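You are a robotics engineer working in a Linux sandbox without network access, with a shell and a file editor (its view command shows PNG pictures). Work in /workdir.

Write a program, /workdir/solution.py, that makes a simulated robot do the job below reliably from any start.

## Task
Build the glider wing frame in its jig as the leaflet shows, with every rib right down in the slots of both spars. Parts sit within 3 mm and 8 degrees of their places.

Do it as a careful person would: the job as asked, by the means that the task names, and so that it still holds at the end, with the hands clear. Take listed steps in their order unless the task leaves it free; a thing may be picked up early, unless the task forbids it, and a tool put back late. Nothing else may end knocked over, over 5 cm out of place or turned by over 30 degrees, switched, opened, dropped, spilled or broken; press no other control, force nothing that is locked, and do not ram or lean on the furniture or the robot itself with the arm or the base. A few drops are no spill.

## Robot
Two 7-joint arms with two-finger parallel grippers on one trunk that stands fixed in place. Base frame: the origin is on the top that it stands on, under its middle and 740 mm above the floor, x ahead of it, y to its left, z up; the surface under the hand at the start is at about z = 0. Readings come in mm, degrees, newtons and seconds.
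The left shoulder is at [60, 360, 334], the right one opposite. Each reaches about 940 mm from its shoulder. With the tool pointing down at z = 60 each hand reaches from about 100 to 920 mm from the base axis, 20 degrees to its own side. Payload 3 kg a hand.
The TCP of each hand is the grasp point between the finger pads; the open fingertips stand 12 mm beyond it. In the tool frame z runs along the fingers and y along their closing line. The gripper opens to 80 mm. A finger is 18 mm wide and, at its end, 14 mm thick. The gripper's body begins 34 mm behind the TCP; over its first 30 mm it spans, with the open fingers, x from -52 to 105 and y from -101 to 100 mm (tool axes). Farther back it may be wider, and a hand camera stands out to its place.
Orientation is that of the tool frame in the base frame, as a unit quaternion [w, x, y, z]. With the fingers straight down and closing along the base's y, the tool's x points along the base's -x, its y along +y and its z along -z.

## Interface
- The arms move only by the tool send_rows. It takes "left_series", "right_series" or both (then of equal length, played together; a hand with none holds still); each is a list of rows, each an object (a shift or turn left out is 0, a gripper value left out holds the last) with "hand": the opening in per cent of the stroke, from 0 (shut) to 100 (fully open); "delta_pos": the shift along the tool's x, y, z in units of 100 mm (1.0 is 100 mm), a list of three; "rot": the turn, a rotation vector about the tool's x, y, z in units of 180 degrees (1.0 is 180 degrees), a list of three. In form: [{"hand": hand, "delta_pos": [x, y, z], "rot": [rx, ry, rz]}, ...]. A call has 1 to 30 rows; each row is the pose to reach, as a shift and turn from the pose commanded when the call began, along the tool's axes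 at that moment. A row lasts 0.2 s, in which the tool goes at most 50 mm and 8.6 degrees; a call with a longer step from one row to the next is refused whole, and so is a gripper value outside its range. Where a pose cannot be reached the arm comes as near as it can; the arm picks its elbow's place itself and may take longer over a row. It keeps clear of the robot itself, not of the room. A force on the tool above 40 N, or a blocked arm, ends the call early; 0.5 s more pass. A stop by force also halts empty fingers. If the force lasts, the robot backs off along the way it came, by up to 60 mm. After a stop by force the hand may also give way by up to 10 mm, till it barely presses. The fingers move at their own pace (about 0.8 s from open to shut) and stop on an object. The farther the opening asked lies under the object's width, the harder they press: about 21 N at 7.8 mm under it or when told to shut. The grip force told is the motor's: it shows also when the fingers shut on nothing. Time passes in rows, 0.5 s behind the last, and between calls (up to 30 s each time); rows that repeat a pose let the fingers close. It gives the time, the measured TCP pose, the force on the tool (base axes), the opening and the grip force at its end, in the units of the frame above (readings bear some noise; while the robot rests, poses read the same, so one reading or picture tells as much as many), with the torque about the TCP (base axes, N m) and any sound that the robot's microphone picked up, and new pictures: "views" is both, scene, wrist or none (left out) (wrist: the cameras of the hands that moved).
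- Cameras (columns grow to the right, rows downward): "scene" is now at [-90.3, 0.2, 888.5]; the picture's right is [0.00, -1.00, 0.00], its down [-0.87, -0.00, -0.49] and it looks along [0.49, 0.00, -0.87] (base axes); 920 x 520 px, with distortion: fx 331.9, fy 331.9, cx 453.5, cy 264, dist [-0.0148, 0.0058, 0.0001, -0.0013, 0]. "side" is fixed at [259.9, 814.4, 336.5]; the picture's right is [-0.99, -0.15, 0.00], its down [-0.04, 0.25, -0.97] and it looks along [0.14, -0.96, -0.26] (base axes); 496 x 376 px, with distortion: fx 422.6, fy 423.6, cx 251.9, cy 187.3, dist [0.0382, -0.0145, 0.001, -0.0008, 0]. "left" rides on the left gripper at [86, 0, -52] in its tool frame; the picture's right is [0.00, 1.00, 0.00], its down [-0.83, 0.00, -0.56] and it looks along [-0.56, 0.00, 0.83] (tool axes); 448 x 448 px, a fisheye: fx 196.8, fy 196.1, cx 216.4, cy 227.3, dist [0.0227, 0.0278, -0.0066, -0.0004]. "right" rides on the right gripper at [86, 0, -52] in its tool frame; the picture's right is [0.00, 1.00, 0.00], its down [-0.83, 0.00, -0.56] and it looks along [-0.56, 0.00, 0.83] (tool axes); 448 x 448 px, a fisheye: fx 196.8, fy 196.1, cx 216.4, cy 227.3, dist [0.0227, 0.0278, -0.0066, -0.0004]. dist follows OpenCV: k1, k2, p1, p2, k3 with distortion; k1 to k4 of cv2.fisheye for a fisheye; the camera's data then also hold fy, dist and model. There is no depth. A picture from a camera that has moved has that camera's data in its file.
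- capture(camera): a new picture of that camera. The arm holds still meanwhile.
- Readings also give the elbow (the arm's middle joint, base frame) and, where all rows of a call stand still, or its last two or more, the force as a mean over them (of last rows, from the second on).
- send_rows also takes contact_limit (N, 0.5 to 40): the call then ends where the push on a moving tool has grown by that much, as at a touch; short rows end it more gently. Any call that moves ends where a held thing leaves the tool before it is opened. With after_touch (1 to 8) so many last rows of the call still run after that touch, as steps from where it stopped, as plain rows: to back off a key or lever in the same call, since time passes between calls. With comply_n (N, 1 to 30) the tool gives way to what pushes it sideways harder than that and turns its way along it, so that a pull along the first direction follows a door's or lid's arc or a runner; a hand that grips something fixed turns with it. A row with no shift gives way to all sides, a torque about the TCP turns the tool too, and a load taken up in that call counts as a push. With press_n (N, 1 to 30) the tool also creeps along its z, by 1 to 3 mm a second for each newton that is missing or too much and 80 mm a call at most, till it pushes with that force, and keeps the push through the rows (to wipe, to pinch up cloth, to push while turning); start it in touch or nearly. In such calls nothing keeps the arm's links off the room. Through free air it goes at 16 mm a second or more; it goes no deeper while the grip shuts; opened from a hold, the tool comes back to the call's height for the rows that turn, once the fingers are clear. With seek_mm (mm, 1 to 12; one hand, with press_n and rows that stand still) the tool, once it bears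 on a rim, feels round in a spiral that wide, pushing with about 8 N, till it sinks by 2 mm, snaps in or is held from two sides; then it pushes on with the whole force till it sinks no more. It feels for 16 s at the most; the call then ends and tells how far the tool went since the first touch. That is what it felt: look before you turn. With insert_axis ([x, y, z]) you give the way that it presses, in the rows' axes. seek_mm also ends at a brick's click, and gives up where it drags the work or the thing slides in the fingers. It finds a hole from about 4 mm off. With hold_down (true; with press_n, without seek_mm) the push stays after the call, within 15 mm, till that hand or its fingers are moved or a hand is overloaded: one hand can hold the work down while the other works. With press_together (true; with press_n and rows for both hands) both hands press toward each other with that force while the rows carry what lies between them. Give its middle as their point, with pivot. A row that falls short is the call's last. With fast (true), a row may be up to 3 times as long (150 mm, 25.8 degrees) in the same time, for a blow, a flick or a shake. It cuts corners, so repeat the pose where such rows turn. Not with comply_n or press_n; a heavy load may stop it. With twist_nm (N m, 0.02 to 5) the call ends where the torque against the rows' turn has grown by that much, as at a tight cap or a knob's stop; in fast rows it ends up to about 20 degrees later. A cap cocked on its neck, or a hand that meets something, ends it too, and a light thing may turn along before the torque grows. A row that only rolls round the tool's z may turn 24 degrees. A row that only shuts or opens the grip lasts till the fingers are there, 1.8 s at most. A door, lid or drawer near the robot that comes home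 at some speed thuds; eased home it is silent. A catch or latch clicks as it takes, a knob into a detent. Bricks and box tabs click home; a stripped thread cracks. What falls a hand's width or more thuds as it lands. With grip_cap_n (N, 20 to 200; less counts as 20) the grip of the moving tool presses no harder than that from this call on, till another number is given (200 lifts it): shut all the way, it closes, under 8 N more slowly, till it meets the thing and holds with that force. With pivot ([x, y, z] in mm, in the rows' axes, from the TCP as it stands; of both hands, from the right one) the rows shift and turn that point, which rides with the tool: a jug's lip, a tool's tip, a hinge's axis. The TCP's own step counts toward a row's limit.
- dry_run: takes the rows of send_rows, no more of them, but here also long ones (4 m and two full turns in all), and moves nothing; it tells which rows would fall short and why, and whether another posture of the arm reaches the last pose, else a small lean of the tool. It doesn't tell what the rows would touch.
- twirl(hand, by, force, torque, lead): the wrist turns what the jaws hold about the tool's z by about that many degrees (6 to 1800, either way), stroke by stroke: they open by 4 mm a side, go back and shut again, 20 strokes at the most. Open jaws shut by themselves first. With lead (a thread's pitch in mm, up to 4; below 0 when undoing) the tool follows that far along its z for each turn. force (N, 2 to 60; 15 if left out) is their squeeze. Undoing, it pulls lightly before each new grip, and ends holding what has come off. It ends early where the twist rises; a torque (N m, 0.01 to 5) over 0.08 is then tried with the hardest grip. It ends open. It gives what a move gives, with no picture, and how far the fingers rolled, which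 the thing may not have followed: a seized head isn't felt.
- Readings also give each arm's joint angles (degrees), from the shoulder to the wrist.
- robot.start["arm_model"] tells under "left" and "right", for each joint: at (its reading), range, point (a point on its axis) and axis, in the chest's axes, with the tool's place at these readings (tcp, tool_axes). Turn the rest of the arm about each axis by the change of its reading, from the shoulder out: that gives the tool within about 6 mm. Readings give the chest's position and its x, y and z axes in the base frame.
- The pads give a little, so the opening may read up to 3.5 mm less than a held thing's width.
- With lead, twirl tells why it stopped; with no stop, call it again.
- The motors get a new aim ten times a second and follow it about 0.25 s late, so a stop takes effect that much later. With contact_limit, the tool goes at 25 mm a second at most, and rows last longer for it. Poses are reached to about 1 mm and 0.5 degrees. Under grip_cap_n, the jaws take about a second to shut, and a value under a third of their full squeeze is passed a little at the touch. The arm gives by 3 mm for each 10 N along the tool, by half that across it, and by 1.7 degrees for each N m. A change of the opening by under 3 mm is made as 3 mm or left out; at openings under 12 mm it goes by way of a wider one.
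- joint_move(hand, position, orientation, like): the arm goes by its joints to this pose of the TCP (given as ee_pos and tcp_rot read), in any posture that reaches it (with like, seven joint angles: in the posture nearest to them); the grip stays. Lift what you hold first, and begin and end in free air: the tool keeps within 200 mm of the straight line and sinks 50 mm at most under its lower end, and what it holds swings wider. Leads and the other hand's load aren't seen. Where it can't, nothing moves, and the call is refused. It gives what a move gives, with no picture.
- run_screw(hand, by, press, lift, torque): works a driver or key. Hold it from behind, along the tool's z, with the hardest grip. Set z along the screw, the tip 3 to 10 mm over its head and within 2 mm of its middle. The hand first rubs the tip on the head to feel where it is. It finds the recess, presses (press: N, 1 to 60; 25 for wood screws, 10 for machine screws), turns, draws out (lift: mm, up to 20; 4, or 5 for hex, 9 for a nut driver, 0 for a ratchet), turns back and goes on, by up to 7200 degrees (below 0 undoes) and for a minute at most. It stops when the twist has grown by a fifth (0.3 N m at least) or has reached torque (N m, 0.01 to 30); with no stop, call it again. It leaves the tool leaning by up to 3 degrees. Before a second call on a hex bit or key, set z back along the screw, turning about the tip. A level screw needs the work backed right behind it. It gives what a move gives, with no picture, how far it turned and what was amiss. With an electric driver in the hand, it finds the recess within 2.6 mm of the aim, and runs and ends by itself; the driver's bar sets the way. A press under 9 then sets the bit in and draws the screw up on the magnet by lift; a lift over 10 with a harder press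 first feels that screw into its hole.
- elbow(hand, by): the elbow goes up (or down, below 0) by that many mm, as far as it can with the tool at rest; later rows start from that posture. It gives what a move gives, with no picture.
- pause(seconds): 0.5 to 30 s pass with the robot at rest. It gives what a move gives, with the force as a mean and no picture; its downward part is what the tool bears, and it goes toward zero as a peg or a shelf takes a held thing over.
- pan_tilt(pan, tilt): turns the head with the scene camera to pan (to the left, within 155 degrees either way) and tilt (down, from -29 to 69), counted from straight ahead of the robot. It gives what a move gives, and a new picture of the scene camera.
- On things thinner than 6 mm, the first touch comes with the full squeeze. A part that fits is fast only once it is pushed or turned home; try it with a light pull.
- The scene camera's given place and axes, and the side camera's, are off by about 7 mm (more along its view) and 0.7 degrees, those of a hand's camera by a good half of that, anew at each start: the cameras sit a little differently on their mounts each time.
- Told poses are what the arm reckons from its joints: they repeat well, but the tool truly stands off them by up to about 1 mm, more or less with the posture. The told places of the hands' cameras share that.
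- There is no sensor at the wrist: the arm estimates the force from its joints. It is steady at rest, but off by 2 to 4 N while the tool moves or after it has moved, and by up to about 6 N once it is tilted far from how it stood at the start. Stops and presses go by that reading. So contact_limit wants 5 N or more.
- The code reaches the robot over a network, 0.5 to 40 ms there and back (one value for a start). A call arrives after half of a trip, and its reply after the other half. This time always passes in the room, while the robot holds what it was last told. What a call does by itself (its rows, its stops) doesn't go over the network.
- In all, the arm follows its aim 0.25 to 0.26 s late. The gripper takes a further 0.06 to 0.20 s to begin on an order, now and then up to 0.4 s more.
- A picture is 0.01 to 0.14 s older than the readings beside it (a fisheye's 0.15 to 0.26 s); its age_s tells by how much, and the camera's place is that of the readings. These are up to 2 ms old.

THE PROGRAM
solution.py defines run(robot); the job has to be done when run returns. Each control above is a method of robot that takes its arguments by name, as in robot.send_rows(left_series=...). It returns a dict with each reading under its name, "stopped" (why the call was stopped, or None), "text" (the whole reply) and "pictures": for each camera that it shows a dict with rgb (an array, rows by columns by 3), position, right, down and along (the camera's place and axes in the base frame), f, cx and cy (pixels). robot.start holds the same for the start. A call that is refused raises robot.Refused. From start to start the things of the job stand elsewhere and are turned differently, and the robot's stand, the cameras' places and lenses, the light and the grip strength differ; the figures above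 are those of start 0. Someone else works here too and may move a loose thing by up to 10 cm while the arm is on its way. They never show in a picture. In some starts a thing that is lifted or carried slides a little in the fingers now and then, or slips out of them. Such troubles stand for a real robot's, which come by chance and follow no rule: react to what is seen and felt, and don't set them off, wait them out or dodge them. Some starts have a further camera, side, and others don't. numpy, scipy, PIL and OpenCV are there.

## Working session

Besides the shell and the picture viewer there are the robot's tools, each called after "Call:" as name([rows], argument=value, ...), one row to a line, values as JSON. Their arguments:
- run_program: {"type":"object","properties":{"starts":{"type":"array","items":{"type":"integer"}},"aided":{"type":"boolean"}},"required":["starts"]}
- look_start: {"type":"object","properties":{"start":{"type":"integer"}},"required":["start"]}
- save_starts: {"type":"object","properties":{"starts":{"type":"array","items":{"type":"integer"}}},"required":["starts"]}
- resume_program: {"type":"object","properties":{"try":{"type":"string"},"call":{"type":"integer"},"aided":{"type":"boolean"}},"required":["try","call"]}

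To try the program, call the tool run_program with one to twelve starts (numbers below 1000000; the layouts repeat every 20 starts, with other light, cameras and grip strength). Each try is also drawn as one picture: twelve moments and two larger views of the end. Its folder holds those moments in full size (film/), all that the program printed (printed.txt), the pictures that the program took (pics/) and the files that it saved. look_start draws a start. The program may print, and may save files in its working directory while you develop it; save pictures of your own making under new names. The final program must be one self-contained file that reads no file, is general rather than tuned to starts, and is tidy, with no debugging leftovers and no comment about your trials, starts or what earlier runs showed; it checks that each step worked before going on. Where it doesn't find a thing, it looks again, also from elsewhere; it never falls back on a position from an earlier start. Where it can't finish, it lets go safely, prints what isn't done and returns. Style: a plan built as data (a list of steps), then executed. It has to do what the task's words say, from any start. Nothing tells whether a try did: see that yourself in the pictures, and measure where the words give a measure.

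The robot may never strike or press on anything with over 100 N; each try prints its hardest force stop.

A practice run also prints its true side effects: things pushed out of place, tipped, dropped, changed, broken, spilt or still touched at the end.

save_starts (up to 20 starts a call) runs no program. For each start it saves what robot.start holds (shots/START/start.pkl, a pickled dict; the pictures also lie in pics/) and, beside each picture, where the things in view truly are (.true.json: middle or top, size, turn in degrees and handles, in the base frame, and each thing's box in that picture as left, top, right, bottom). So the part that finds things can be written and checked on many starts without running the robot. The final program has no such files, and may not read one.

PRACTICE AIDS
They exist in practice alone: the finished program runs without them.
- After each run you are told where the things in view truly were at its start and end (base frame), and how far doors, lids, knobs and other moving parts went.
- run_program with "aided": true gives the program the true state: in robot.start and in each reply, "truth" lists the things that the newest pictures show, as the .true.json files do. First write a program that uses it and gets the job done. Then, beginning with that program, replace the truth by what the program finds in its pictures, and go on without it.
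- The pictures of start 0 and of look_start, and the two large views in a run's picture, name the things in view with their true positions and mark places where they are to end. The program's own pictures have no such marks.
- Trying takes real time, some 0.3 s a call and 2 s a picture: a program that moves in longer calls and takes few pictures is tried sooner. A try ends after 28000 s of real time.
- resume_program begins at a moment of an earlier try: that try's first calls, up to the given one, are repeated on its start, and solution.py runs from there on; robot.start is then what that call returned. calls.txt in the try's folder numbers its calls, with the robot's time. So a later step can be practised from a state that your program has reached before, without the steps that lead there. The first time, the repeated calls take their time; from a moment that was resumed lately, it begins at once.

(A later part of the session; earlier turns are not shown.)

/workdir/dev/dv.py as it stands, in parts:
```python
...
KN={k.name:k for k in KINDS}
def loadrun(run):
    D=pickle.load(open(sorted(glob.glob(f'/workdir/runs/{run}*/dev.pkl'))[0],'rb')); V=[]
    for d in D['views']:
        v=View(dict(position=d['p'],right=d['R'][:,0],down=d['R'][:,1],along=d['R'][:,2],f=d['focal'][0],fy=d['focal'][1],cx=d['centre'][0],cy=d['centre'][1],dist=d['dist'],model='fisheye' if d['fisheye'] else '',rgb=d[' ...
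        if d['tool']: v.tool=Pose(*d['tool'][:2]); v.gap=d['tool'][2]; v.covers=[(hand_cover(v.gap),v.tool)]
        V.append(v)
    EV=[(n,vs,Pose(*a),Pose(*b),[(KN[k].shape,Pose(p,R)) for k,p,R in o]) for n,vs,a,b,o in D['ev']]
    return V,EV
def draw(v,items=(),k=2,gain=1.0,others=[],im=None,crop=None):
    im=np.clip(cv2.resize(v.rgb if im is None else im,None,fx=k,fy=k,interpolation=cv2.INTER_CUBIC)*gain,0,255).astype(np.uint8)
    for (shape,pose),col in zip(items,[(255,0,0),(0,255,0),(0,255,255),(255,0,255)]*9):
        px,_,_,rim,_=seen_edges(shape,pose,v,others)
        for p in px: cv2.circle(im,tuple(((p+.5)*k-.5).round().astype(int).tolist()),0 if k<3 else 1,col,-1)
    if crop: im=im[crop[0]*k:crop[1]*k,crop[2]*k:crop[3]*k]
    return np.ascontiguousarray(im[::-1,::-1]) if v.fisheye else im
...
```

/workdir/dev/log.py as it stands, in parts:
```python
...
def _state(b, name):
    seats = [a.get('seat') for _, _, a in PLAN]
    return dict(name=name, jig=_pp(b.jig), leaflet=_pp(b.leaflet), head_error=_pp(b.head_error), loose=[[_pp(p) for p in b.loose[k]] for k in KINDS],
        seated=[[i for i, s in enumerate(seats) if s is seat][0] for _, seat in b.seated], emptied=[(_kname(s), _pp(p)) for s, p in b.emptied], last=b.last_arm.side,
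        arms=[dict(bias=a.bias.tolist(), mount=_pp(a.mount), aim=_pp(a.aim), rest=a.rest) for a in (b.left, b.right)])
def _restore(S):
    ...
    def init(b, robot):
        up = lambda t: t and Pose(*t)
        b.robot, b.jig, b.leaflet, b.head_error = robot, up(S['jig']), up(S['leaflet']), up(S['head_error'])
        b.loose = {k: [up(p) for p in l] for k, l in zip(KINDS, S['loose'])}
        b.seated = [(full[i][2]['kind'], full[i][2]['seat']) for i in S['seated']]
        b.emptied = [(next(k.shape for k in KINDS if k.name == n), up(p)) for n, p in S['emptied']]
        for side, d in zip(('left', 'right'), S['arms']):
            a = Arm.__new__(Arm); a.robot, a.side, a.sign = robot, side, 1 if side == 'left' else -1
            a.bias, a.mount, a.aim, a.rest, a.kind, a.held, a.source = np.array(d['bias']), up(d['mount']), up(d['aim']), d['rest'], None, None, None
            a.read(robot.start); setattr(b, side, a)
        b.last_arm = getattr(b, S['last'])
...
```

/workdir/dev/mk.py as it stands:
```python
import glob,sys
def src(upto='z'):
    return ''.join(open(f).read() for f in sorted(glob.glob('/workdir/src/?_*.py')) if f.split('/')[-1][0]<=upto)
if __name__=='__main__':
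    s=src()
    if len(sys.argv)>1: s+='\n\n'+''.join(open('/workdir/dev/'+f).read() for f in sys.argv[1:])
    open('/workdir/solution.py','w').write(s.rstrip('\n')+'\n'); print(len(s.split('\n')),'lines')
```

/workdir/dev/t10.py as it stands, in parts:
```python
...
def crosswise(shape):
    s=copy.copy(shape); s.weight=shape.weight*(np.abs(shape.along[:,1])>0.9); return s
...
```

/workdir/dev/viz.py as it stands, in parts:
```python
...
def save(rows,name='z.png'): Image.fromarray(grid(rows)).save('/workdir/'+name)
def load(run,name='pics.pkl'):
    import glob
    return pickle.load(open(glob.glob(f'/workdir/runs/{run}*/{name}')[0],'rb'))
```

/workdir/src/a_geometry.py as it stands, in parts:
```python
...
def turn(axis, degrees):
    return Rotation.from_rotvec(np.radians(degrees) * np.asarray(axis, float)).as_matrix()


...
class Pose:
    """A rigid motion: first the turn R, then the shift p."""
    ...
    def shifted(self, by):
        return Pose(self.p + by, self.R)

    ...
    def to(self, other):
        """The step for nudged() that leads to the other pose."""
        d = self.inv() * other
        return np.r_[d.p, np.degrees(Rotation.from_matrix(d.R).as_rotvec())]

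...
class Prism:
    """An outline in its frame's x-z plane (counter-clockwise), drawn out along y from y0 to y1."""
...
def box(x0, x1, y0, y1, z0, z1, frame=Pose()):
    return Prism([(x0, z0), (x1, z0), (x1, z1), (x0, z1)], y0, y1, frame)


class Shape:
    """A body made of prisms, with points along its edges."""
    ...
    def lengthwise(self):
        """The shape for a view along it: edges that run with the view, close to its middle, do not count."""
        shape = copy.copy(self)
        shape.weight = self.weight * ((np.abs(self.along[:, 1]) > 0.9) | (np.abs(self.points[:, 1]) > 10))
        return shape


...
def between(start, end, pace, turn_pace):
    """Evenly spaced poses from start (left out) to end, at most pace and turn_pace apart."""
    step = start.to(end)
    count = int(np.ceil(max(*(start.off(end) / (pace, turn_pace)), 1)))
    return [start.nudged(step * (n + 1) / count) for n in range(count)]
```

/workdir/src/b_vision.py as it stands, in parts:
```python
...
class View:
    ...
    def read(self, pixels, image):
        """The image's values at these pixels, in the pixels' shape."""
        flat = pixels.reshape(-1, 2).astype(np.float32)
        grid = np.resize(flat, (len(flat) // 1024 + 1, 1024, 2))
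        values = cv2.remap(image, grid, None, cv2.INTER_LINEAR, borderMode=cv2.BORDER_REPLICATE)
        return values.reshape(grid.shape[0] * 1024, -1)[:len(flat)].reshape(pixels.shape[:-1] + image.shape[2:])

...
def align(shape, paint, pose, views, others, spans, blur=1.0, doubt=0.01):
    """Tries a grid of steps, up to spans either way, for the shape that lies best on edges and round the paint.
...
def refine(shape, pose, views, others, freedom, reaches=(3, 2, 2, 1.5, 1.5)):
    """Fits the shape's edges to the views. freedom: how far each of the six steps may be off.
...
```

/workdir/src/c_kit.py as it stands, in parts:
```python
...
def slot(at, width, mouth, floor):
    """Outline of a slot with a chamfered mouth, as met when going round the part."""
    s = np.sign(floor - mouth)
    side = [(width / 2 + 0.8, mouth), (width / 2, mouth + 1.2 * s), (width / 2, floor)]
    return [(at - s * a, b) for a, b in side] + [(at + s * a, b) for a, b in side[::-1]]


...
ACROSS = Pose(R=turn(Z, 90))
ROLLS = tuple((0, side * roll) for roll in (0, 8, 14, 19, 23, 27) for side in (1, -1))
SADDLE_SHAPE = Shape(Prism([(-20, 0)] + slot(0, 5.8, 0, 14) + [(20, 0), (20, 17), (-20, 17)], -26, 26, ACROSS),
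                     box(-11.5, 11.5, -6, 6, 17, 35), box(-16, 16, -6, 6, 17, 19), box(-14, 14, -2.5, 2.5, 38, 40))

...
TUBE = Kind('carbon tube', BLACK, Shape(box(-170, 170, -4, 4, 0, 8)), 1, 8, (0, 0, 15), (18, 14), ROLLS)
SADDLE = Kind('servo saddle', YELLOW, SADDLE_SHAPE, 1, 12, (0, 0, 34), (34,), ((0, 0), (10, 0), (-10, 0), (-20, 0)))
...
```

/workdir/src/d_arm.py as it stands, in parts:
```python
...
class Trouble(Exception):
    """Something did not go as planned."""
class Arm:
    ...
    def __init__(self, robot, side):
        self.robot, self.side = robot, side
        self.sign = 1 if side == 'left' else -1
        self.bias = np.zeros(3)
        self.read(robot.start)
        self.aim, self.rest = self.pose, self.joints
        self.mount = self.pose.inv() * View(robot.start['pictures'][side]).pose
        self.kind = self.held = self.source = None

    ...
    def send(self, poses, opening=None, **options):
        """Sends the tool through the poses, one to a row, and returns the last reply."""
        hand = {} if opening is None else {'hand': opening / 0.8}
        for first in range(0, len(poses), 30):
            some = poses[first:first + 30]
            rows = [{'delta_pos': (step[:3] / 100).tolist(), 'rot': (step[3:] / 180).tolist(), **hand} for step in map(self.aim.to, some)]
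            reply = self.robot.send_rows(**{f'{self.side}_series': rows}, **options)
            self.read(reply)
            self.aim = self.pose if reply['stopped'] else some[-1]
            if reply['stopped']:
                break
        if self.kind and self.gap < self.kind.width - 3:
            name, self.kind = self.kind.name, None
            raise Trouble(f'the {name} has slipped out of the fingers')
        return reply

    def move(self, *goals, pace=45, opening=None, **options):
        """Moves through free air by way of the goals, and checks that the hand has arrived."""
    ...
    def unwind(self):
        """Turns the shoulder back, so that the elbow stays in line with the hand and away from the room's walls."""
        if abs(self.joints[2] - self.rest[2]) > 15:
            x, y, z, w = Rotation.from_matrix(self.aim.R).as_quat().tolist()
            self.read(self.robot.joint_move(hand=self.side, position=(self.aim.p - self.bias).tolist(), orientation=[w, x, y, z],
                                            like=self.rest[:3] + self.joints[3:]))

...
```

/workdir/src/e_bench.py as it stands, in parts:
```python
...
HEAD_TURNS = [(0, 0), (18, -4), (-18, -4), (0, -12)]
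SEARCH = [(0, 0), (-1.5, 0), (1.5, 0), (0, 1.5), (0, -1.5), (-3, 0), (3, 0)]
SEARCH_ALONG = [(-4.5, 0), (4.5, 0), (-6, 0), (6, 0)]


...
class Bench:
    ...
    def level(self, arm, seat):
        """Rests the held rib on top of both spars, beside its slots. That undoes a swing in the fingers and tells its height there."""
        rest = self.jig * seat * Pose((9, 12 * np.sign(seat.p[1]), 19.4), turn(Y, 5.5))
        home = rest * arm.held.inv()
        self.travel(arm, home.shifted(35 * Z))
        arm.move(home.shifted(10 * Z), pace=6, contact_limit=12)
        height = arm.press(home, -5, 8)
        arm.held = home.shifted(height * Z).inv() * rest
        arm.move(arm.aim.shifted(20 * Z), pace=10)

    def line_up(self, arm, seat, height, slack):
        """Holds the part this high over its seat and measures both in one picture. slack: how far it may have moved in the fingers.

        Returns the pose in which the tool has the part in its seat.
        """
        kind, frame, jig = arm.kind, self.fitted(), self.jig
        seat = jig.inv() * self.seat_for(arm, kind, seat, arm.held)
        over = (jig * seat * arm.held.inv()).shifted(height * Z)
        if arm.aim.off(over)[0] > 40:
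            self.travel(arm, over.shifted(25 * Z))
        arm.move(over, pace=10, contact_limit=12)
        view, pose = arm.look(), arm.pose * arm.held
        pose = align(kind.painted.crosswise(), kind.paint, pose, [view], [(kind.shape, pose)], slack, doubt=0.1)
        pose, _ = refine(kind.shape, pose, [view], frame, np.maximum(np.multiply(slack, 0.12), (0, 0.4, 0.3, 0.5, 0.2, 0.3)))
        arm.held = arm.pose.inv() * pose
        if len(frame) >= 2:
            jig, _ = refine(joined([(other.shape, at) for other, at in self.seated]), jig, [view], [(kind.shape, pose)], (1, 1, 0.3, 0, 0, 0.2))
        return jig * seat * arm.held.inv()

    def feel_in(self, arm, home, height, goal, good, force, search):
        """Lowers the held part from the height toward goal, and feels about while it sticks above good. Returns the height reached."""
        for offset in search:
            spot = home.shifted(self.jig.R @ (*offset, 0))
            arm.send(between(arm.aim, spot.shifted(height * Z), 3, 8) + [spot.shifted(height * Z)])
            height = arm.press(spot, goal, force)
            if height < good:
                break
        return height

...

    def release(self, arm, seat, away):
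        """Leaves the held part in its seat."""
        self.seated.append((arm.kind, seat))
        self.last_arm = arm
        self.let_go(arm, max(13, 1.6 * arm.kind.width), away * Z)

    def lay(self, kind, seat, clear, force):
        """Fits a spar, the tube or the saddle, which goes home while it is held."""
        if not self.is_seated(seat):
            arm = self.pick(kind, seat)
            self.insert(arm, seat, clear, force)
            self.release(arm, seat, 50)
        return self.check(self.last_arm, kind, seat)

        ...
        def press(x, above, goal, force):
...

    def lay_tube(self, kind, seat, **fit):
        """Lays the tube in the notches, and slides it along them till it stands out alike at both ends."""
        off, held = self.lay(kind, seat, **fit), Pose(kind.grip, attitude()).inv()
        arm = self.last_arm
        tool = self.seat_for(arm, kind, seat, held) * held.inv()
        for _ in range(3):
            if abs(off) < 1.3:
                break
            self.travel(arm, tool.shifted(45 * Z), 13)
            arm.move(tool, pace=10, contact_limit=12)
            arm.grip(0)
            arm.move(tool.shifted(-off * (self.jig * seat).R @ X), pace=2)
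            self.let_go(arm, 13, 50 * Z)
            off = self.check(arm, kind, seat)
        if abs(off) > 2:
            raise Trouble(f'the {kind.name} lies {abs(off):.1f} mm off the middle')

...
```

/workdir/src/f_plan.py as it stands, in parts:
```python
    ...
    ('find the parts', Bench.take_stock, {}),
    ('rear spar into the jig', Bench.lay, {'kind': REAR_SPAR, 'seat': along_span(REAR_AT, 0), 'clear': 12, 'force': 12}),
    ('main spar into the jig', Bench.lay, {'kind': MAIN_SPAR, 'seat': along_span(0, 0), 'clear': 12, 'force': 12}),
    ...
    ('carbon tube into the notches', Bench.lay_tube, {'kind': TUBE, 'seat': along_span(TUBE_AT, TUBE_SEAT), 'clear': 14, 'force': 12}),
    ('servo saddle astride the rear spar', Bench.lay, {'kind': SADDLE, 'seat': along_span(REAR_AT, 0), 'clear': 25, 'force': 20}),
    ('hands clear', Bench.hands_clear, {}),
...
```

```bash
cd /workdir && python - <<'E'
import re
s=open('src/c_kit.py').read()
s=s.replace("""SADDLE_SHAPE = Shape(Prism([(-20, 0)] + slot(0, 5.8, 0, 14) + [(20, 0), (20, 17), (-20, 17)], -26, 26, ACROSS),
                     box(-11.5, 11.5, -6, 6, 17, 35), box(-16, 16, -6, 6, 17, 19), box(-14, 14, -2.5, 2.5, 38, 40))""",
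"""SADDLE_SHAPE = Shape(Prism([(-20, 0)] + slot(0, 5.8, 0, 15) + [(20, 0), (20, 17), (-20, 17)], -26, 26, ACROSS),
                     box(-10.5, 10.5, -6, 6, 17, 35), box(-15, 15, -6, 6, 17, 20), box(-14.5, 14.5, -2.5, 2.5, 38, 40))""")
open('src/c_kit.py','w').write(s)
E
cat > dev/t12.py <<'E'
from dv import *
import re
for run in sys.argv[1:]:
    V,EV=loadrun(run); L=open(glob.glob(f'/workdir/runs/{run}/log.txt')[0]).read().split('\n')
    for i,(n,vs,a,b,o) in enumerate(EV):
        if n in KN and i+1<len(EV) and EV[i+1][1]==vs and EV[i-1][1]!=vs and V[vs[0]].gap<KN[n].width+1.5:
            v=V[vs[0]]; k=KN[n]; rib='rib' in n
            kk=[j for j,l in enumerate(L) if 'refine %s v [%d]'%(n,vs[0]) in l][0]; pr=[]
            for l in L[kk+2:]:
                if 'refine frame' in l: continue
                if 'refine' in l or 'STEP' in l: break
                m=re.search(r'press (\d+),(-?\d+) -> ([\d.-]+) ',l)
                if m: pr.append(m[3])
                if m and float(m[3])<6.8: break
            b2=EV[i+1][3]
            slack=np.array((8,0,0,0,0,0) if rib else (9,0,8,0,12,0) if k is SADDLE else (9,0,8,0,6,0),float)
            p=a
            for spans,blur,doubt in ((slack,1.5,.1),(slack/3,1,.02)):
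                p=align(k.shape.lengthwise(),k.paint,p,[v],[(k.shape,p)] if 0 else [],spans,blur,doubt)
            q,sh=refine(k.shape,p,[v],o,np.maximum(slack*.12,(0, 0.4, 0.3, 0.5, 0.2, 0.3)))
            print(run[2:],n,'old',a.to(b2)[::2].round(1),'align',a.to(p)[::2].round(1),'new',a.to(q)[::2].round(1),'%.2f'%sh,' '.join(pr))
E
cd dev && python t12.py 035_start0 035_start8 036_start1 036_start12 036_start14 036_start19
```

```text
5_start0 rear spar old [-0.6  0.8  0.4] align [ 0.4  0.2 -0. ] new [0.3 0.3 0.1] 0.96 0.1
5_start0 main spar old [ 0.1 -0.3  0. ] align [ 0.2 -0.2  0. ] new [ 0.1 -0.3  0. ] 0.96 0.0
5_start0 orange rib old [-1.2  1.7  2.9] align [0.1 0.  0. ] new [-0.  0. -0.] 0.94 5.7
5_start0 orange rib old [1.3 0.8 0. ] align [2. 0. 0.] new [2.2 0.  0. ] 0.92 6.0
5_start0 white rib old [-1.1  1.6  2.6] align [0.1 0.  0. ] new [-0. -0.  0.] 0.89 8.6 8.6 8.4 8.3 8.2 8.3 8.2
5_start0 white rib old [-0.4  0.9  1. ] align [0.3 0.  0. ] new [-0. -0.  0.] 0.88 5.8
5_start0 white rib old [0.8 1.  0.6] align [1.2 0.  0. ] new [1.7 0.1 0. ] 0.89 5.5
5_start0 blue rib old [ 0.1 -0.4  0. ] align [-0.1  0.   0. ] new [-0. -0.  0.] 0.88 8.4 8.4 5.8
5_start0 blue rib old [-3.1  3.5  6.7] align [0. 0. 0.] new [ 0.1  0.  -0. ] 0.85 5.5
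5_start0 carbon tube old [-0.   0.4  0.8] align [0. 0. 0.] new [ 0. -0. -0.] 0.54 -2.1
5_start0 servo saddle old [-0.7 -1.3  3.7] align [ 0.  -0.4 -0.8] new [ 0.1 -0.5 -0.5] 0.77 -1.1
5_start8 rear spar old [0.9 0.7 0.4] align [1.  0.5 0.5] new [0.9 0.7 0.4] 0.96 -0.2
5_start8 main spar old [-0.  -0.3 -0. ] align [-0.  -0.5  0.4] new [-0.1 -0.3  0.3] 0.98 0.3
5_start8 orange rib old [-2.1  0.   6.9] align [-0.7  0.   0. ] new [-0.8 -0.   0. ] 0.89 5.5
5_start8 orange rib old [ 1.1  0.6 -0.5] align [2.5 0.  0. ] new [2.6 0.  0. ] 0.93 6.0
5_start8 white rib old [-1.3  2.4  1.9] align [0.8 0.  0. ] new [ 0.9  0.1 -0. ] 0.89 11.0 11.1 4.4
5_start8 white rib old [-1.5  0.4  6.9] align [0. 0. 0.] new [-0.1  0.  -0. ] 0.83 10.1 9.9 5.3
5_start8 blue rib old [-1.9  2.3  4.2] align [0.4 0.  0. ] new [ 0.2  0.  -0. ] 0.85 5.6
5_start8 blue rib old [-1.8  2.6  4.4] align [0.4 0.  0. ] new [ 0.4  0.  -0. ] 0.84 9.2 9.2 8.7 8.7 8.6 8.5 8.3
5_start8 blue rib old [-1.1  1.3  2.7] align [0. 0. 0.] new [ 0.1 -0.   0. ] 0.86 8.7 8.6 8.4 4.1
5_start8 carbon tube old [-0.   0.1  0.2] align [0. 0. 0.] new [-0.  0.  0.] 0.49 -0.6
5_start8 servo saddle old [-0.5 -1.4  4.6] align [ 0.  -0.5  0.5] new [ 0.1 -0.3 -0.2] 0.84 -0.5
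6_start1 rear spar old [-0.1  0.4  0.1] align [-0.2  0.4  0.1] new [-0.1  0.4  0.1] 0.91 0.2
6_start1 main spar old [0.1 0.  0. ] align [ 0.2 -0.   0.1] new [0.1 0.  0. ] 0.95 0.2
6_start1 orange rib old [-0.1  0.4 -0.1] align [0.4 0.  0. ] new [0.6 0.  0. ] 0.96 6.0
6_start1 orange rib old [-0.5  0.6  2.7] align [0.4 0.  0. ] new [ 0.4  0.  -0. ] 0.99 4.2
6_start1 white rib old [-0.2 -0.3 -0.1] align [0. 0. 0.] new [-0.2 -0.1 -0. ] 0.91 5.7
6_start1 white rib old [0.6 0.8 1. ] align [1.6 0.  0. ] new [ 1.8  0.  -0. ] 0.96 10.2 9.7 9.7 9.5 9.7 4.7
6_start1 blue rib old [-0.   0.3  0.5] align [ 0.4 -0.   0. ] new [ 0.3 -0.  -0. ] 0.93 9.0 5.8
6_start1 blue rib old [-2.3  2.1  4.9] align [-0.4 -0.   0. ] new [-0.5 -0.   0. ] 0.86 9.7 9.3 9.2 9.1 9.0 5.4
6_start12 rear spar old [-6.6  3.7  2.8] align [-0.2 -0.2  0. ] new [-0.2 -0.2  0.1] 0.95 0.1
6_start12 main spar old [-6.   3.5  2.3] align [ 0.2 -0.   0. ] new [ 0.1 -0.1  0. ] 0.95 0.0
6_start12 orange rib old [-1.7  0.6  1.7] align [-1.2  0.   0. ] new [-1.1  0.  -0. ] 0.98 5.6
6_start12 orange rib old [-0. -0.  0.] align [0. 0. 0.] new [-0. -0.  0.] 0.97 3.5
6_start12 white rib old [-2.4  2.   4.3] align [-0.3 -0.   0. ] new [-0.5  0.  -0. ] 0.93 6.0
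6_start12 white rib old [-1.2  0.4  1.3] align [-0.8  0.   0. ] new [-0.8 -0.   0. ] 0.92 4.3
6_start12 blue rib old [-2.4  1.7  3.4] align [-0.8  0.   0. ] new [-0.8 -0.   0. ] 0.88 6.0
6_start12 blue rib old [-2.9  2.1  4. ] align [-0.8  0.   0. ] new [-1. -0. -0.] 0.85 12.7 12.5 12.5 12.6 12.5 12.2 11.7
6_start12 blue rib old [-1.1 -0.8  2.8] align [-2.8  0.   0. ] new [-3. -0.  0.] 0.81 10.7 10.7 10.9 10.9 10.9 10.7 10.5
6_start12 blue rib old [-0.5  0.   1.1] align [-0.4  0.   0. ] new [-0.6 -0.   0. ] 0.83 10.2 10.3 10.3 10.3 10.3 5.8
6_start12 carbon tube old [0.  3.2 4.1] align [0. 0. 0.] new [ 0. -0. -0.] 0.44 -0.8
6_start12 servo saddle old [ 0.5 -6.2 -6.3] align [-0.5 -9.3  3.5] new [-0.2 -9.2  3.2] 0.67 2.5
6_start12 servo saddle old [ 2.4 -3.   3.7] align [ 2.2 -2.7  3.7] new [ 2.3 -2.8  3.6] 0.69 -1.0
6_start14 rear spar old [ 0.1 -0.4 -0.8] align [ 0.2 -0.2  0.3] new [ 0.1 -0.1  0.3] 0.90 -0.2
6_start14 main spar old [ 0.  -1.1 -1.3] align [-1.   0.2  0.7] new [-1.   0.1  0.6] 0.95 0.1
6_start14 orange rib old [ 0.1 -0.1  0.1] align [ 0.1 -0.   0. ] new [ 0.2 -0.   0. ] 1.00 5.9
6_start14 orange rib old [ 0.6 -0.   0.9] align [0.8 0.  0. ] new [0.8 0.  0. ] 0.97 6.0
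6_start14 white rib old [-0.5  0.2  0.4] align [-0.4 -0.   0. ] new [-0.4  0.   0. ] 0.90 5.4
6_start14 white rib old [-1.7 -0.3  6.7] align [-0.4  0.   0. ] new [-0.6 -0.   0. ] 0.84 5.6
6_start14 blue rib old [-0.7 -0.1 -0. ] align [-0.5  0.   0. ] new [-0.7 -0.  -0. ] 0.86 5.3
6_start14 blue rib old [-3.1  0.8  6.7] align [-0.4  0.   0. ] new [-0.3 -0.   0. ] 0.86 5.9
6_start14 carbon tube old [ 0.  -1.2  2.8] align [0. 0. 0.] new [-0.  0.  0.] 0.48 -0.9
6_start14 servo saddle old [-0.4 -0.3  5. ] align [-0.2  0.4  3.2] new [-0.2  0.2  3.9] 0.73 -2.0
6_start19 rear spar old [ 0.4  1.5 -6.3] align [-0.6  0.2  0.1] new [-0.5  0.1  0.2] 0.78 0.3
6_start19 main spar old [ 1.8 -2.  -2.6] align [ 1.4 -1.4 -0.7] new [ 1.4 -1.2 -0.3] 0.83 -0.1
6_start19 orange rib old [-0.1 -0.8  0.5] align [-0.4  0.   0. ] new [-0.7 -0.  -0. ] 0.91 8.8 8.7 6.0
6_start19 orange rib old [ 1.8 -0.1  1.4] align [2. 0. 0.] new [ 2.1 -0.1 -0. ] 0.86 11.2 11.2 11.2 11.4 11.2 11.1 11.2
6_start19 orange rib old [ 1.2 -0.3  1.2] align [1.2 0.  0. ] new [ 1.3 -0.1 -0. ] 0.91 4.7
6_start19 white rib old [-0.5 -0.3  0.1] align [-0.8  0.   0. ] new [-0.8 -0.   0. ] 0.97 5.7
6_start19 white rib old [-5.6  4.2 -7.1] align [2. 0. 0.] new [ 1.8 -0.  -0. ] 0.90 10.1 9.9 9.9 9.6 9.8 9.7 9.8
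6_start19 white rib old [ 2.9  0.3 -4. ] align [ 1.9 -0.   0. ] new [ 1.6 -0.   0. ] 0.85 10.0 9.8 10.0 10.0 9.8 10.0 9.7
6_start19 white rib old [1.  0.5 2. ] align [1.9 0.  0. ] new [ 1.8 -0.   0. ] 0.90 10.6 10.6 10.6 10.6 10.7 5.4
6_start19 blue rib old [-0.6 -0.1 -0.8] align [-0.8  0.   0. ] new [-0.8  0.  -0. ] 0.84 8.1 5.2
6_start19 blue rib old [ 1.7  2.6 -6.6] align [0.4 0.  0. ] new [ 0.3 -0.  -0. ] 0.76 9.7 5.8
6_start19 carbon tube old [-0.  -0.8 -1.9] align [0. 0. 0.] new [ 0. -0. -0.] 0.22 -0.2
6_start19 servo saddle old [-0.7  1.6 -0.2] align [-0.6  1.6  0. ] new [-0.6  1.7 -0.2] 0.77 25.1 21.4 21.1 20.7 19.1 18.7 18.0
6_start19 servo saddle old [ 7.1 -0.8 -7.2] align [  8.1   2.2 -15.2] new [  8.    2.3 -15.2] 0.68 -0.4
```

```bash
cd /workdir && python - <<'E'
s=open('src/e_bench.py').read()
def rep(a,b):
    global s
    assert s.count(a)==1,(s.count(a),a)
    s=s.replace(a,b)
rep("""        pose = align(kind.painted.crosswise(), kind.paint, pose, [view], [(kind.shape, pose)], slack, doubt=0.1)
""","""        for share, blur, doubt in ((1, 1.5, 0.1), (1 / 3, 1, 0.02)):
            pose = align(kind.shape.lengthwise(), kind.paint, pose, [view], [], np.multiply(slack, share), blur, doubt)
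""")
rep("arm.move(home.shifted(10 * Z), pace=6, contact_limit=12)\n        height = arm.press(home, -5, 8)","arm.move(home.shifted(14 * Z), pace=6, contact_limit=12)\n        height = arm.press(home, -5, 8)")
i=s.index("    def feel_in("); j=s.index("    def release(")
s=s[:i]+'''    def try_at(self, arm, home, offset, height, goal, force):
        """Lowers the held part from the height toward goal, at an offset from its seat. Returns the height reached."""
        spot = home.shifted(self.jig.R @ (*offset, 0))
        arm.send(between(arm.aim, spot.shifted(height * Z), 3, 8) + [spot.shifted(height * Z)])
        return arm.press(spot, goal, force)

    def insert(self, arm, seat, clear):
        """Lowers a part that fits loosely from the height clear into its seat. Where it bears on something, it is lifted and measured anew."""
        for offset in LOOSE_SEARCH:
            home = self.line_up(arm, seat, clear + 8, (9, 0, 8, 0, 12 if arm.kind is SADDLE else 6, 0))
            if self.try_at(arm, home, offset, clear + 2, -5, 11) < clear / 3:
                return
            arm.send(between(arm.aim, arm.aim.shifted((home.p[2] + clear + 15 - arm.aim.p[2]) * Z), 5, 8))
        raise Trouble(f'the {arm.kind.name} does not go into its seat')

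    def start_rib(self, arm, seat):
        """Starts the held rib, nose down, in the main spar's slot. Once in there it is not drawn back: the spar would come along."""
        for _ in range(3):
            self.level(arm, seat)
            home, height = self.line_up(arm, seat * Pose(R=turn(Y, -6)), 28, (8, 0, 0, 0, 0, 0)), 22
            for offset in RIB_SEARCH:
                height = self.try_at(arm, home, offset, height, 5.5, 18)
                if height < 6.8:
                    break
            if height < 17:
                return
            arm.send(between(arm.aim, home.shifted(40 * Z), 5, 8))
        raise Trouble(f'the {arm.kind.name} does not go into its slot')

'''+s[j:]
rep("""SEARCH = [(0, 0), (-1.5, 0), (1.5, 0), (0, 1.5), (0, -1.5), (-3, 0), (3, 0)]
SEARCH_ALONG = [(-4.5, 0), (4.5, 0), (-6, 0), (6, 0)]
""","""LOOSE_SEARCH = [(0, 0), (0, 1.5), (0, -1.5), (-1.5, 0), (1.5, 0), (0, 3), (0, -3)]
RIB_SEARCH = [(0, 0), (-1.5, 0), (1.5, 0), (0, 1.5), (0, -1.5), (-3, 0), (3, 0), (-4.5, 0), (4.5, 0), (-6, 0), (6, 0)]
""")
rep("def lay(self, kind, seat, clear, force):","def lay(self, kind, seat, clear):")
rep("self.insert(arm, seat, clear, force)","self.insert(arm, seat, clear)")
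rep("def lay_tube(self, kind, seat, **fit):","def lay_tube(self, kind, seat, clear):")
rep("self.lay(kind, seat, **fit)","self.lay(kind, seat, clear)")
open('src/e_bench.py','w').write(s)
s=open('src/f_plan.py').read()
s=s.replace(", 'force': 12}","}").replace(", 'force': 20}","}")
open('src/f_plan.py','w').write(s)
s=open('src/d_arm.py').read()
rep("self.aim, self.rest = self.pose, self.joints","self.aim = self.pose")
rep('''        """Turns the shoulder back, so that the elbow stays in line with the hand and away from the room's walls."""
        if abs(self.joints[2] - self.rest[2]) > 15:
''','''        """Turns the upper arm so that the elbow leans a little inward, away from the room's walls."""
        swing, lift, roll = self.joints[:3]
        inward = 20 * self.sign
        if abs(roll - inward) > 10:
''')
rep("like=self.rest[:3] + self.joints[3:]","like=[swing + roll - inward, lift, inward] + self.joints[3:]")
open('src/d_arm.py','w').write(s)
s=open('dev/log.py').read()
rep(", rest=a.rest","")
rep("a.bias, a.mount, a.aim, a.rest, a.kind, a.held, a.source = np.array(d['bias']), up(d['mount']), up(d['aim']), d['rest'], None, None, None","a.bias, a.mount, a.aim, a.kind, a.held, a.source = np.array(d['bias']), up(d['mount']), up(d['aim']), None, None, None")
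open('dev/log.py','w').write(s)
E
awk '/STEP carbon tube/{p=1} p' runs/036_start1/log.txt | head -70 | cut -c1-220; ls runs/036_start1 runs/036_start1/film
```

```text
 809.4 STEP carbon tube into the notches call 608 cpu 33
 816.7     refine carbon tube v [36] [427.9 -62.9   3.7][ -0.   -0.  -89.8] step [ 0.09  0.13  0.1  -0.02 -0.   -0.05] share 0.61
 816.7     refine carbon tube v [36] [424.5 -55.1  10.2][ 0.   0.  90.3] step [-0.01 -0.23  0.25  0.04  0.   -0.03] share 0.67
 816.7     refine carbon tube v [36] [420.9 -88.6  17.3][ 0.  -0.  90.3] step [ 0.16 -0.14  0.21  0.03 -0.01 -0.1 ] share 0.61
 816.7     grasp ('[424.5 -55.1  25.2][  0.   -0.  -89.7]', 18)
 822.3     refine carbon tube v [37] [427.  -55.1  10.2][ 0. -0. 91.] step [-0.   -0.48 -0.    0.   -0.    0.29] share 0.29
 822.3     grasp ('[427.  -55.1  25.2][  0.  -0. -89.]', 18)
 826.6     refine carbon tube v [38] [427.9 -63.4   3.3][ 0.1  0.  90.3] step [-0.34 -0.05  0.04  0.02  0.01  0.06] share 0.75
 826.6     refine carbon tube v [38] [429.8 -68.2  -0.6][ 0.   0.  90.3] step [-0.16  0.23  0.22  0.01  0.01  0.04] share 0.88
 826.6     refine carbon tube v [38] [ 428.3 -154.8    3.8][ 0.  -0.  90.4] step [-0.05 -0.33 -0.04  0.02 -0.    0.  ] share 0.61
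 826.6     grasp ('[434.7 -68.2  14.9][-19.    0.  -89.7]', 18)
 832.2     refine carbon tube v [39] [429.4 -68.2  -0.6][ 0.   0.  90.2] step [-0.   -0.03  0.    0.02  0.01 -0.02] share 0.78
 832.2     grasp ('[435.3 -68.2  14.8][-23.   -0.  -89.8]', 18)
 835.7    ## call 620 stopped in row 5 (left hand): the force on the tool changed by as much as was asked; the commanded pose now lies on the row's line, as far along as the tool got []
 835.7 TROUBLE the left hand did not arrive (stopped in row 5 (left hand): the force on the tool changed by as much as was asked; the commanded pose now lies on the row's line, as far along as the tool got)
 843.9   stock carbon tube [(422.0, -67.0, -90), (20.0, 26.0, -2), (416.0, -259.0, 86), (842.0, 335.0, 68)]
 843.9   stock servo saddle [(626.0, -325.0, -30), (854.0, -361.0, 39), (782.0, -355.0, 30)]
 843.9 STEP carbon tube into the notches call 624 cpu 38
 849.1     refine carbon tube v [40] [427.9 -63.9   3.2][ -0.    0.  -89.7] step [ 0.01  0.14  0.33 -0.01  0.   -0.1 ] share 0.70
 849.1     refine carbon tube v [40] [429.8 -68.3  -0.5][ 0.  -0.  90.3] step [ 0.1   0.15  0.29  0.01 -0.    0.04] share 0.89
 849.1     refine carbon tube v [40] [ 431.  -165.4   -1.5][ 0.   0.  90.4] step [ 0.09 -0.13  0.12  0.01  0.    0.01] share 0.65
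 849.1     grasp ('[434.7 -68.3  15. ][-19.    0.  -89.7]', 18)
 854.5     refine carbon tube v [41] [429.  -68.3  -0.5][ 0.   0.  90.1] step [-0.   -0.03  0.    0.02  0.01 -0.01] share 0.77
 854.5     grasp ('[434.9 -68.3  14.9][-23.   -0.  -89.9]', 18)
 858.1    ## call 630 stopped in row 5 (left hand): the force on the tool changed by as much as was asked; the commanded pose now lies on the row's line, as far along as the tool got []
 858.1 TROUBLE the left hand did not arrive (stopped in row 5 (left hand): the force on the tool changed by as much as was asked; the commanded pose now lies on the row's line, as far along as the tool got)
 868.4   stock carbon tube [(422.0, -67.0, -90), (431.0, -253.0, 88), (416.0, 116.0, -86), (344.0, -457.0, -81)]
 868.4   stock servo saddle [(626.0, -349.0, -63), (794.0, -382.0, -45), (845.0, -385.0, -40), (503.0, -151.0, -39)]
 868.4 STEP carbon tube into the notches call 636 cpu 42
 873.7     refine carbon tube v [42] [427.8 -62.2   4.1][ -0.    0.  -89.8] step [ 0.02  0.22  0.12 -0.03  0.    0.02] share 0.63
 873.7     refine carbon tube v [42] [430.  -67.4  -0.3][ 0.  -0.  90.3] step [ 0.16  0.06  0.06  0.01 -0.01 -0.02] share 0.78
 873.7     refine carbon tube v [42] [422.2 -85.4  15. ][ 0.  -0.  90.3] step [ 0.15 -0.18  0.01  0.03 -0.01 -0.03] share 0.64
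 873.7     grasp ('[434.8 -67.4  15.2][-19.   -0.  -89.7]', 18)
 879.2     refine carbon tube v [43] [429.3 -67.4  -0.3][ 0.   0.  90.2] step [-0.   -0.07  0.    0.02  0.01  0.  ] share 0.77
 879.2     grasp ('[434.2 -67.4  15.2][-19.   -0.  -89.8]', 18)
 882.7    ## call 642 stopped in row 5 (left hand): the force on the tool changed by as much as was asked; the commanded pose now lies on the row's line, as far along as the tool got []
 882.7 TROUBLE the left hand did not arrive (stopped in row 5 (left hand): the force on the tool changed by as much as was asked; the commanded pose now lies on the row's line, as far along as the tool got)
 892.1   stock carbon tube [(422.0, -67.0, -90), (431.0, -253.0, 88), (344.0, -457.0, -81), (425.0, 146.0, -86)]
 892.1   stock servo saddle [(629.0, -325.0, -30), (800.0, -370.0, 30), (503.0, 38.0, 39), (503.0, -148.0, 50)]
 892.1 STEP carbon tube into the notches call 648 cpu 46
 897.4     refine carbon tube v [44] [427.4 -62.3   4.5][ -0.   -0.  -89.7] step [ 0.05  0.16  0.11 -0.01 -0.    0.  ] share 0.65
 897.4     refine carbon tube v [44] [430.1 -68.3  -0.5][ 0.   0.  90.3] step [-0.19  0.16  0.2   0.01  0.01  0.03] share 0.88
 897.4     refine carbon tube v [44] [ 431.9 -166.8   -2.9][ 0.   0.  90.4] step [ 0.17  0.23  0.55  0.    0.01 -0.02] share 0.62
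 897.4     grasp ('[435.  -68.2  14.9][-19.    0.  -89.7]', 18)
 902.8     refine carbon tube v [45] [429.5 -68.3  -0.5][ 0.   0.  90.2] step [-0.   -0.05 -0.    0.01  0.    0.01] share 0.78
 902.8     grasp ('[434.3 -68.2  14.9][-19.    0.  -89.8]', 18)
 906.3    ## call 654 stopped in row 5 (left hand): the force on the tool changed by as much as was asked; the commanded pose now lies on the row's line, as far along as the tool got []
 906.3 TROUBLE the left hand did not arrive (stopped in row 5 (left hand): the force on the tool changed by as much as was asked; the commanded pose now lies on the row's line, as far along as the tool got)
 906.3 STEP hands clear call 654 cpu 48
 912.4 END cpu 48
runs/036_start1:
calls.txt
dev.pkl
film
film.png
log.txt
pics
printed.txt
solution.py
trace.txt

runs/036_start1/film:
00_0s.png
01_31s.png
02_68s.png
03_101s.png
04_163s.png
05_229s.png
06_351s.png
07_483s.png
08_598s.png
09_702s.png
10_844s.png
11_912s.png
```

```bash
cd /workdir && awk '$1>=608 && $1<=630' runs/036_start1/trace.txt | cut -c1-220; ls shots | head -30; python - <<'E'
import json,glob
for f in glob.glob('/workdir/shots/1/pics/*scene*.true.json')+glob.glob('/workdir/shots/1/*scene*.true.json'):
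    for t in json.load(open(f)) if isinstance(json.load(open(f)),list) else json.load(open(f))['things']: print(t)
E
```

```text
608 left 809.4 [318.7, 100.4, 89.8] [-0.087, 0.001, 0.996, -0.001] elbow [151.0, 303.8, 642.8] [1.0, 5.5, 41.6, 157.2, 7.2, 26.2, 36.0] [1.7, 0.5, 0.1] 0.0
609 left 811.6 [518.9, 284.8, 260.0] [0.001, 0.0, 1.0, 0.001] elbow [89.9, 333.8, 658.0] [-14.1, -9.4, 23.3, 140.0, 4.8, 48.6, 5.8] [0.5, -0.2, 0.9] 0.0
610 left 813.0 [519.3, 284.8, 259.3] [0.002, 0.0, 1.0, 0.001] elbow [94.0, 351.1, 659.0] [5.1, -8.6, 4.3, 140.0, 0.6, 48.4, 8.9] [1.7, -0.1, 1.2] 0.0
611 left 815.8 [419.5, -68.8, 86.1] [-0.121, -0.002, 0.993, 0.001] elbow [244.0, 229.0, 570.0] [28.4, 29.8, 19.7, 117.6, 0.5, 43.8, 46.3] [2.3, -0.7, 0.2] 18.1
612 left 816.7 [419.2, -68.7, 85.9] [-0.12, -0.002, 0.993, -0.001] elbow [244.0, 229.0, 570.0] [28.3, 29.7, 19.8, 117.8, 0.6, 43.5, 46.1] [2.2, -0.8, -0.3] 18.1
613 left 821.4 [425.0, -55.5, 71.0] [0.001, 0.706, 0.708, 0.0] elbow [257.1, 251.1, 571.1] [19.3, 30.1, 27.6, 125.0, -27.2, 30.5, -22.4] [0.6, 0.7, 0.5] 18.1
614 left 822.3 [424.6, -55.3, 70.6] [0.001, 0.706, 0.708, -0.001] elbow [257.1, 251.1, 571.1] [19.3, 30.1, 27.6, 125.0, -27.2, 30.5, -22.4] [0.2, 0.9, 0.4] 18.1
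615 left 825.7 [422.3, -56.6, 88.1] [-0.124, -0.002, 0.992, -0.002] elbow [242.0, 233.9, 573.9] [27.7, 28.5, 19.1, 119.1, 1.8, 43.6, 44.3] [1.6, 1.0, -0.5] 18.1
616 left 826.6 [422.4, -56.4, 87.9] [-0.124, 0.0, 0.992, -0.002] elbow [242.0, 233.9, 573.9] [27.7, 28.6, 19.2, 119.1, 1.7, 43.6, 44.1] [1.7, 1.1, -0.6] 18.1
617 left 831.2 [449.2, -67.7, 57.3] [-0.115, 0.697, 0.698, -0.116] elbow [307.9, 260.2, 522.0] [12.0, 42.3, 34.4, 109.0, -12.9, 49.6, -38.5] [0.1, 0.3, -0.6] 18.1
618 left 832.2 [449.2, -67.5, 57.2] [-0.114, 0.696, 0.699, -0.116] elbow [307.9, 260.2, 522.0] [12.0, 42.3, 34.4, 109.0, -12.9, 49.5, -38.4] [0.0, 0.4, -0.6] 18.1
619 left 833.1 [452.5, -68.6, 56.3] [-0.14, 0.692, 0.694, -0.142] elbow [315.9, 261.0, 510.8] [11.1, 44.8, 35.2, 105.4, -10.9, 54.2, -40.6] [1.0, 1.1, -0.2] 18.1
620 left 835.7 [438.2, -68.2, 20.5] [-0.14, 0.692, 0.694, -0.141] elbow [323.0, 253.9, 495.9] [12.7, 47.7, 33.5, 106.8, -12.3, 49.6, -39.7] [1.8, -0.3, 2.6] 17.8
621 left 837.7 [451.9, -67.9, 53.1] [-0.14, 0.692, 0.694, -0.141] elbow [316.9, 261.0, 510.0] [11.3, 45.0, 34.9, 105.6, -10.9, 53.6, -40.6] [2.7, 0.8, -1.0] 18.1
622 left 841.4 [519.9, 284.0, 259.4] [0.0, 0.0, 1.0, 0.003] elbow [92.0, 335.1, 658.1] [-12.8, -9.0, 22.1, 139.7, 4.2, 48.8, 6.3] [2.2, -3.0, 0.7] 18.1
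623 left 842.6 [519.9, 283.8, 259.5] [0.0, 0.0, 1.0, 0.003] elbow [95.0, 350.1, 658.9] [4.9, -8.4, 4.6, 139.8, 0.6, 48.7, 9.0] [2.4, -1.0, -0.3] 18.1
625 left 848.1 [419.4, -68.8, 85.7] [-0.12, 0.0, 0.993, -0.001] elbow [244.0, 229.1, 569.9] [28.2, 29.8, 19.8, 117.8, 0.4, 43.5, 46.1] [1.2, 0.4, 1.2] 18.1
626 left 849.1 [419.4, -68.8, 85.7] [-0.12, 0.0, 0.993, -0.001] elbow [244.0, 229.1, 569.9] [28.2, 29.8, 19.8, 117.7, 0.4, 43.5, 46.1] [1.2, 0.4, 1.2] 18.1
627 left 853.6 [449.1, -67.7, 57.7] [-0.115, 0.697, 0.698, -0.118] elbow [310.1, 263.0, 521.2] [11.0, 42.7, 35.4, 108.9, -13.8, 49.9, -38.0] [1.4, -1.4, 2.0] 18.1
628 left 854.5 [449.0, -68.1, 57.6] [-0.116, 0.696, 0.699, -0.118] elbow [309.9, 262.0, 519.9] [11.1, 42.7, 35.3, 108.8, -13.7, 49.8, -37.8] [1.6, -1.6, 1.8] 18.1
629 left 855.5 [452.0, -68.2, 56.5] [-0.14, 0.691, 0.694, -0.143] elbow [318.0, 263.8, 509.9] [10.2, 45.2, 36.1, 105.4, -11.7, 54.3, -40.0] [2.0, -1.1, 0.3] 18.1
630 left 858.1 [437.6, -69.0, 20.4] [-0.14, 0.69, 0.696, -0.139] elbow [325.0, 255.1, 493.9] [12.2, 48.1, 34.2, 106.7, -13.3, 49.9, -38.7] [2.0, 0.9, 2.0] 17.8
0
1
10
11
12
13
14
15
16
17
18
19
2
3
4
5
6
7
8
9
{'name': 'main spar', 'centre': [521.0, -55.0, 20.0], 'size': [340.0, 5.0, 20.0], 'yaw': -90.0, 'tilt': 0, 'foot_top_z': [10.0, 30.0], 'box': [435, 225, 542, 238]}
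{'name': 'rear spar', 'centre': [485.0, -55.0, 17.0], 'size': [340.0, 5.0, 14.0], 'yaw': -90.0, 'tilt': 0, 'foot_top_z': [10.0, 24.0], 'box': [434, 235, 542, 248]}
{'name': 'wing rib', 'centre': [367.0, 290.0, 22.0], 'size': [6.0, 160.0, 27.0], 'yaw': -90.0, 'tilt': 0, 'foot_top_z': [8.0, 35.0], 'box': [365, 244, 379, 290]}
{'name': 'wing rib', 'centre': [375.0, 245.0, 24.0], 'size': [6.0, 200.0, 31.0], 'yaw': -90.0, 'tilt': 0, 'foot_top_z': [8.0, 39.0], 'box': [379, 238, 394, 294]}
{'name': 'wing rib', 'centre': [371.0, 200.0, 23.0], 'size': [6.0, 180.0, 29.0], 'yaw': -90.0, 'tilt': 0, 'foot_top_z': [8.0, 37.0], 'box': [395, 243, 407, 294]}
{'name': 'wing rib', 'centre': [371.0, -310.0, 23.0], 'size': [6.0, 180.0, 29.0], 'yaw': -90.0, 'tilt': 0, 'foot_top_z': [8.0, 37.0], 'box': [568, 257, 577, 310]}
{'name': 'wing rib', 'centre': [367.0, -355.0, 22.0], 'size': [6.0, 160.0, 27.0], 'yaw': -90.0, 'tilt': 0, 'foot_top_z': [8.0, 35.0], 'box': [582, 262, 593, 310]}
{'name': 'wing rib', 'centre': [375.0, -400.0, 24.0], 'size': [6.0, 200.0, 31.0], 'yaw': -90.0, 'tilt': 0, 'foot_top_z': [8.0, 39.0], 'box': [596, 255, 609, 315]}
{'name': 'carbon tube', 'centre': [430.0, -68.0, 4.0], 'size': [340.0, 8.0, 8.0], 'yaw': -90.0, 'tilt': 0, 'foot_top_z': [0.0, 8.0], 'box': [436, 253, 546, 266]}
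{'name': 'servo saddle', 'centre': [642.0, -339.0, 20.0], 'size': [52.0, 40.0, 40.0], 'yaw': 123.0, 'tilt': 0, 'foot_top_z': [0.0, 40.0], 'box': [563, 203, 583, 220]}
{'name': 'leaflet', 'centre': [650.0, -47.0, 133.0], 'size': [420.0, 193.0, 265.0], 'yaw': -91.0, 'tilt': 0, 'foot_top_z': [0.0, 265.0], 'box': [422, 123, 562, 233]}
{'name': 'balsa carton', 'centre': [500.0, 420.0, 30.0], 'size': [400.0, 110.0, 60.0], 'yaw': 0.0, 'tilt': 0, 'foot_top_z': [0.0, 60.0], 'box': [300, 170, 372, 285]}
{'name': 'film carton', 'centre': [500.0, -530.0, 30.0], 'size': [400.0, 110.0, 60.0], 'yaw': 180.0, 'tilt': 0, 'foot_top_z': [0.0, 60.0], 'box': [610, 192, 669, 314]}
```

```bash
cd /workdir/dev && cat > t14.py <<'E'
from dv import *
V,EV=loadrun('036_start1')
tube=Pose((430,-68,0),turn(Z,90))
ims=[draw(V[i],[(TUBE.shape,tube)],k=2,gain=1.6) for i in (38,39)]
save([ims])
E
python t14.py; ls ../shots/1 ../shots/1/pics; ls ../runs/036_start1/pics | tail -5
```

```text
../shots/1:
pics
start.pkl

../shots/1/pics:
000_left.json
000_left.png
000_left.true.json
000_right.json
000_right.png
000_right.true.json
000_scene.json
000_scene.png
000_scene.true.json
000_side.json
000_side.png
000_side.true.json
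701_right.png
703_left.json
703_left.png
705_left.json
705_left.png
```

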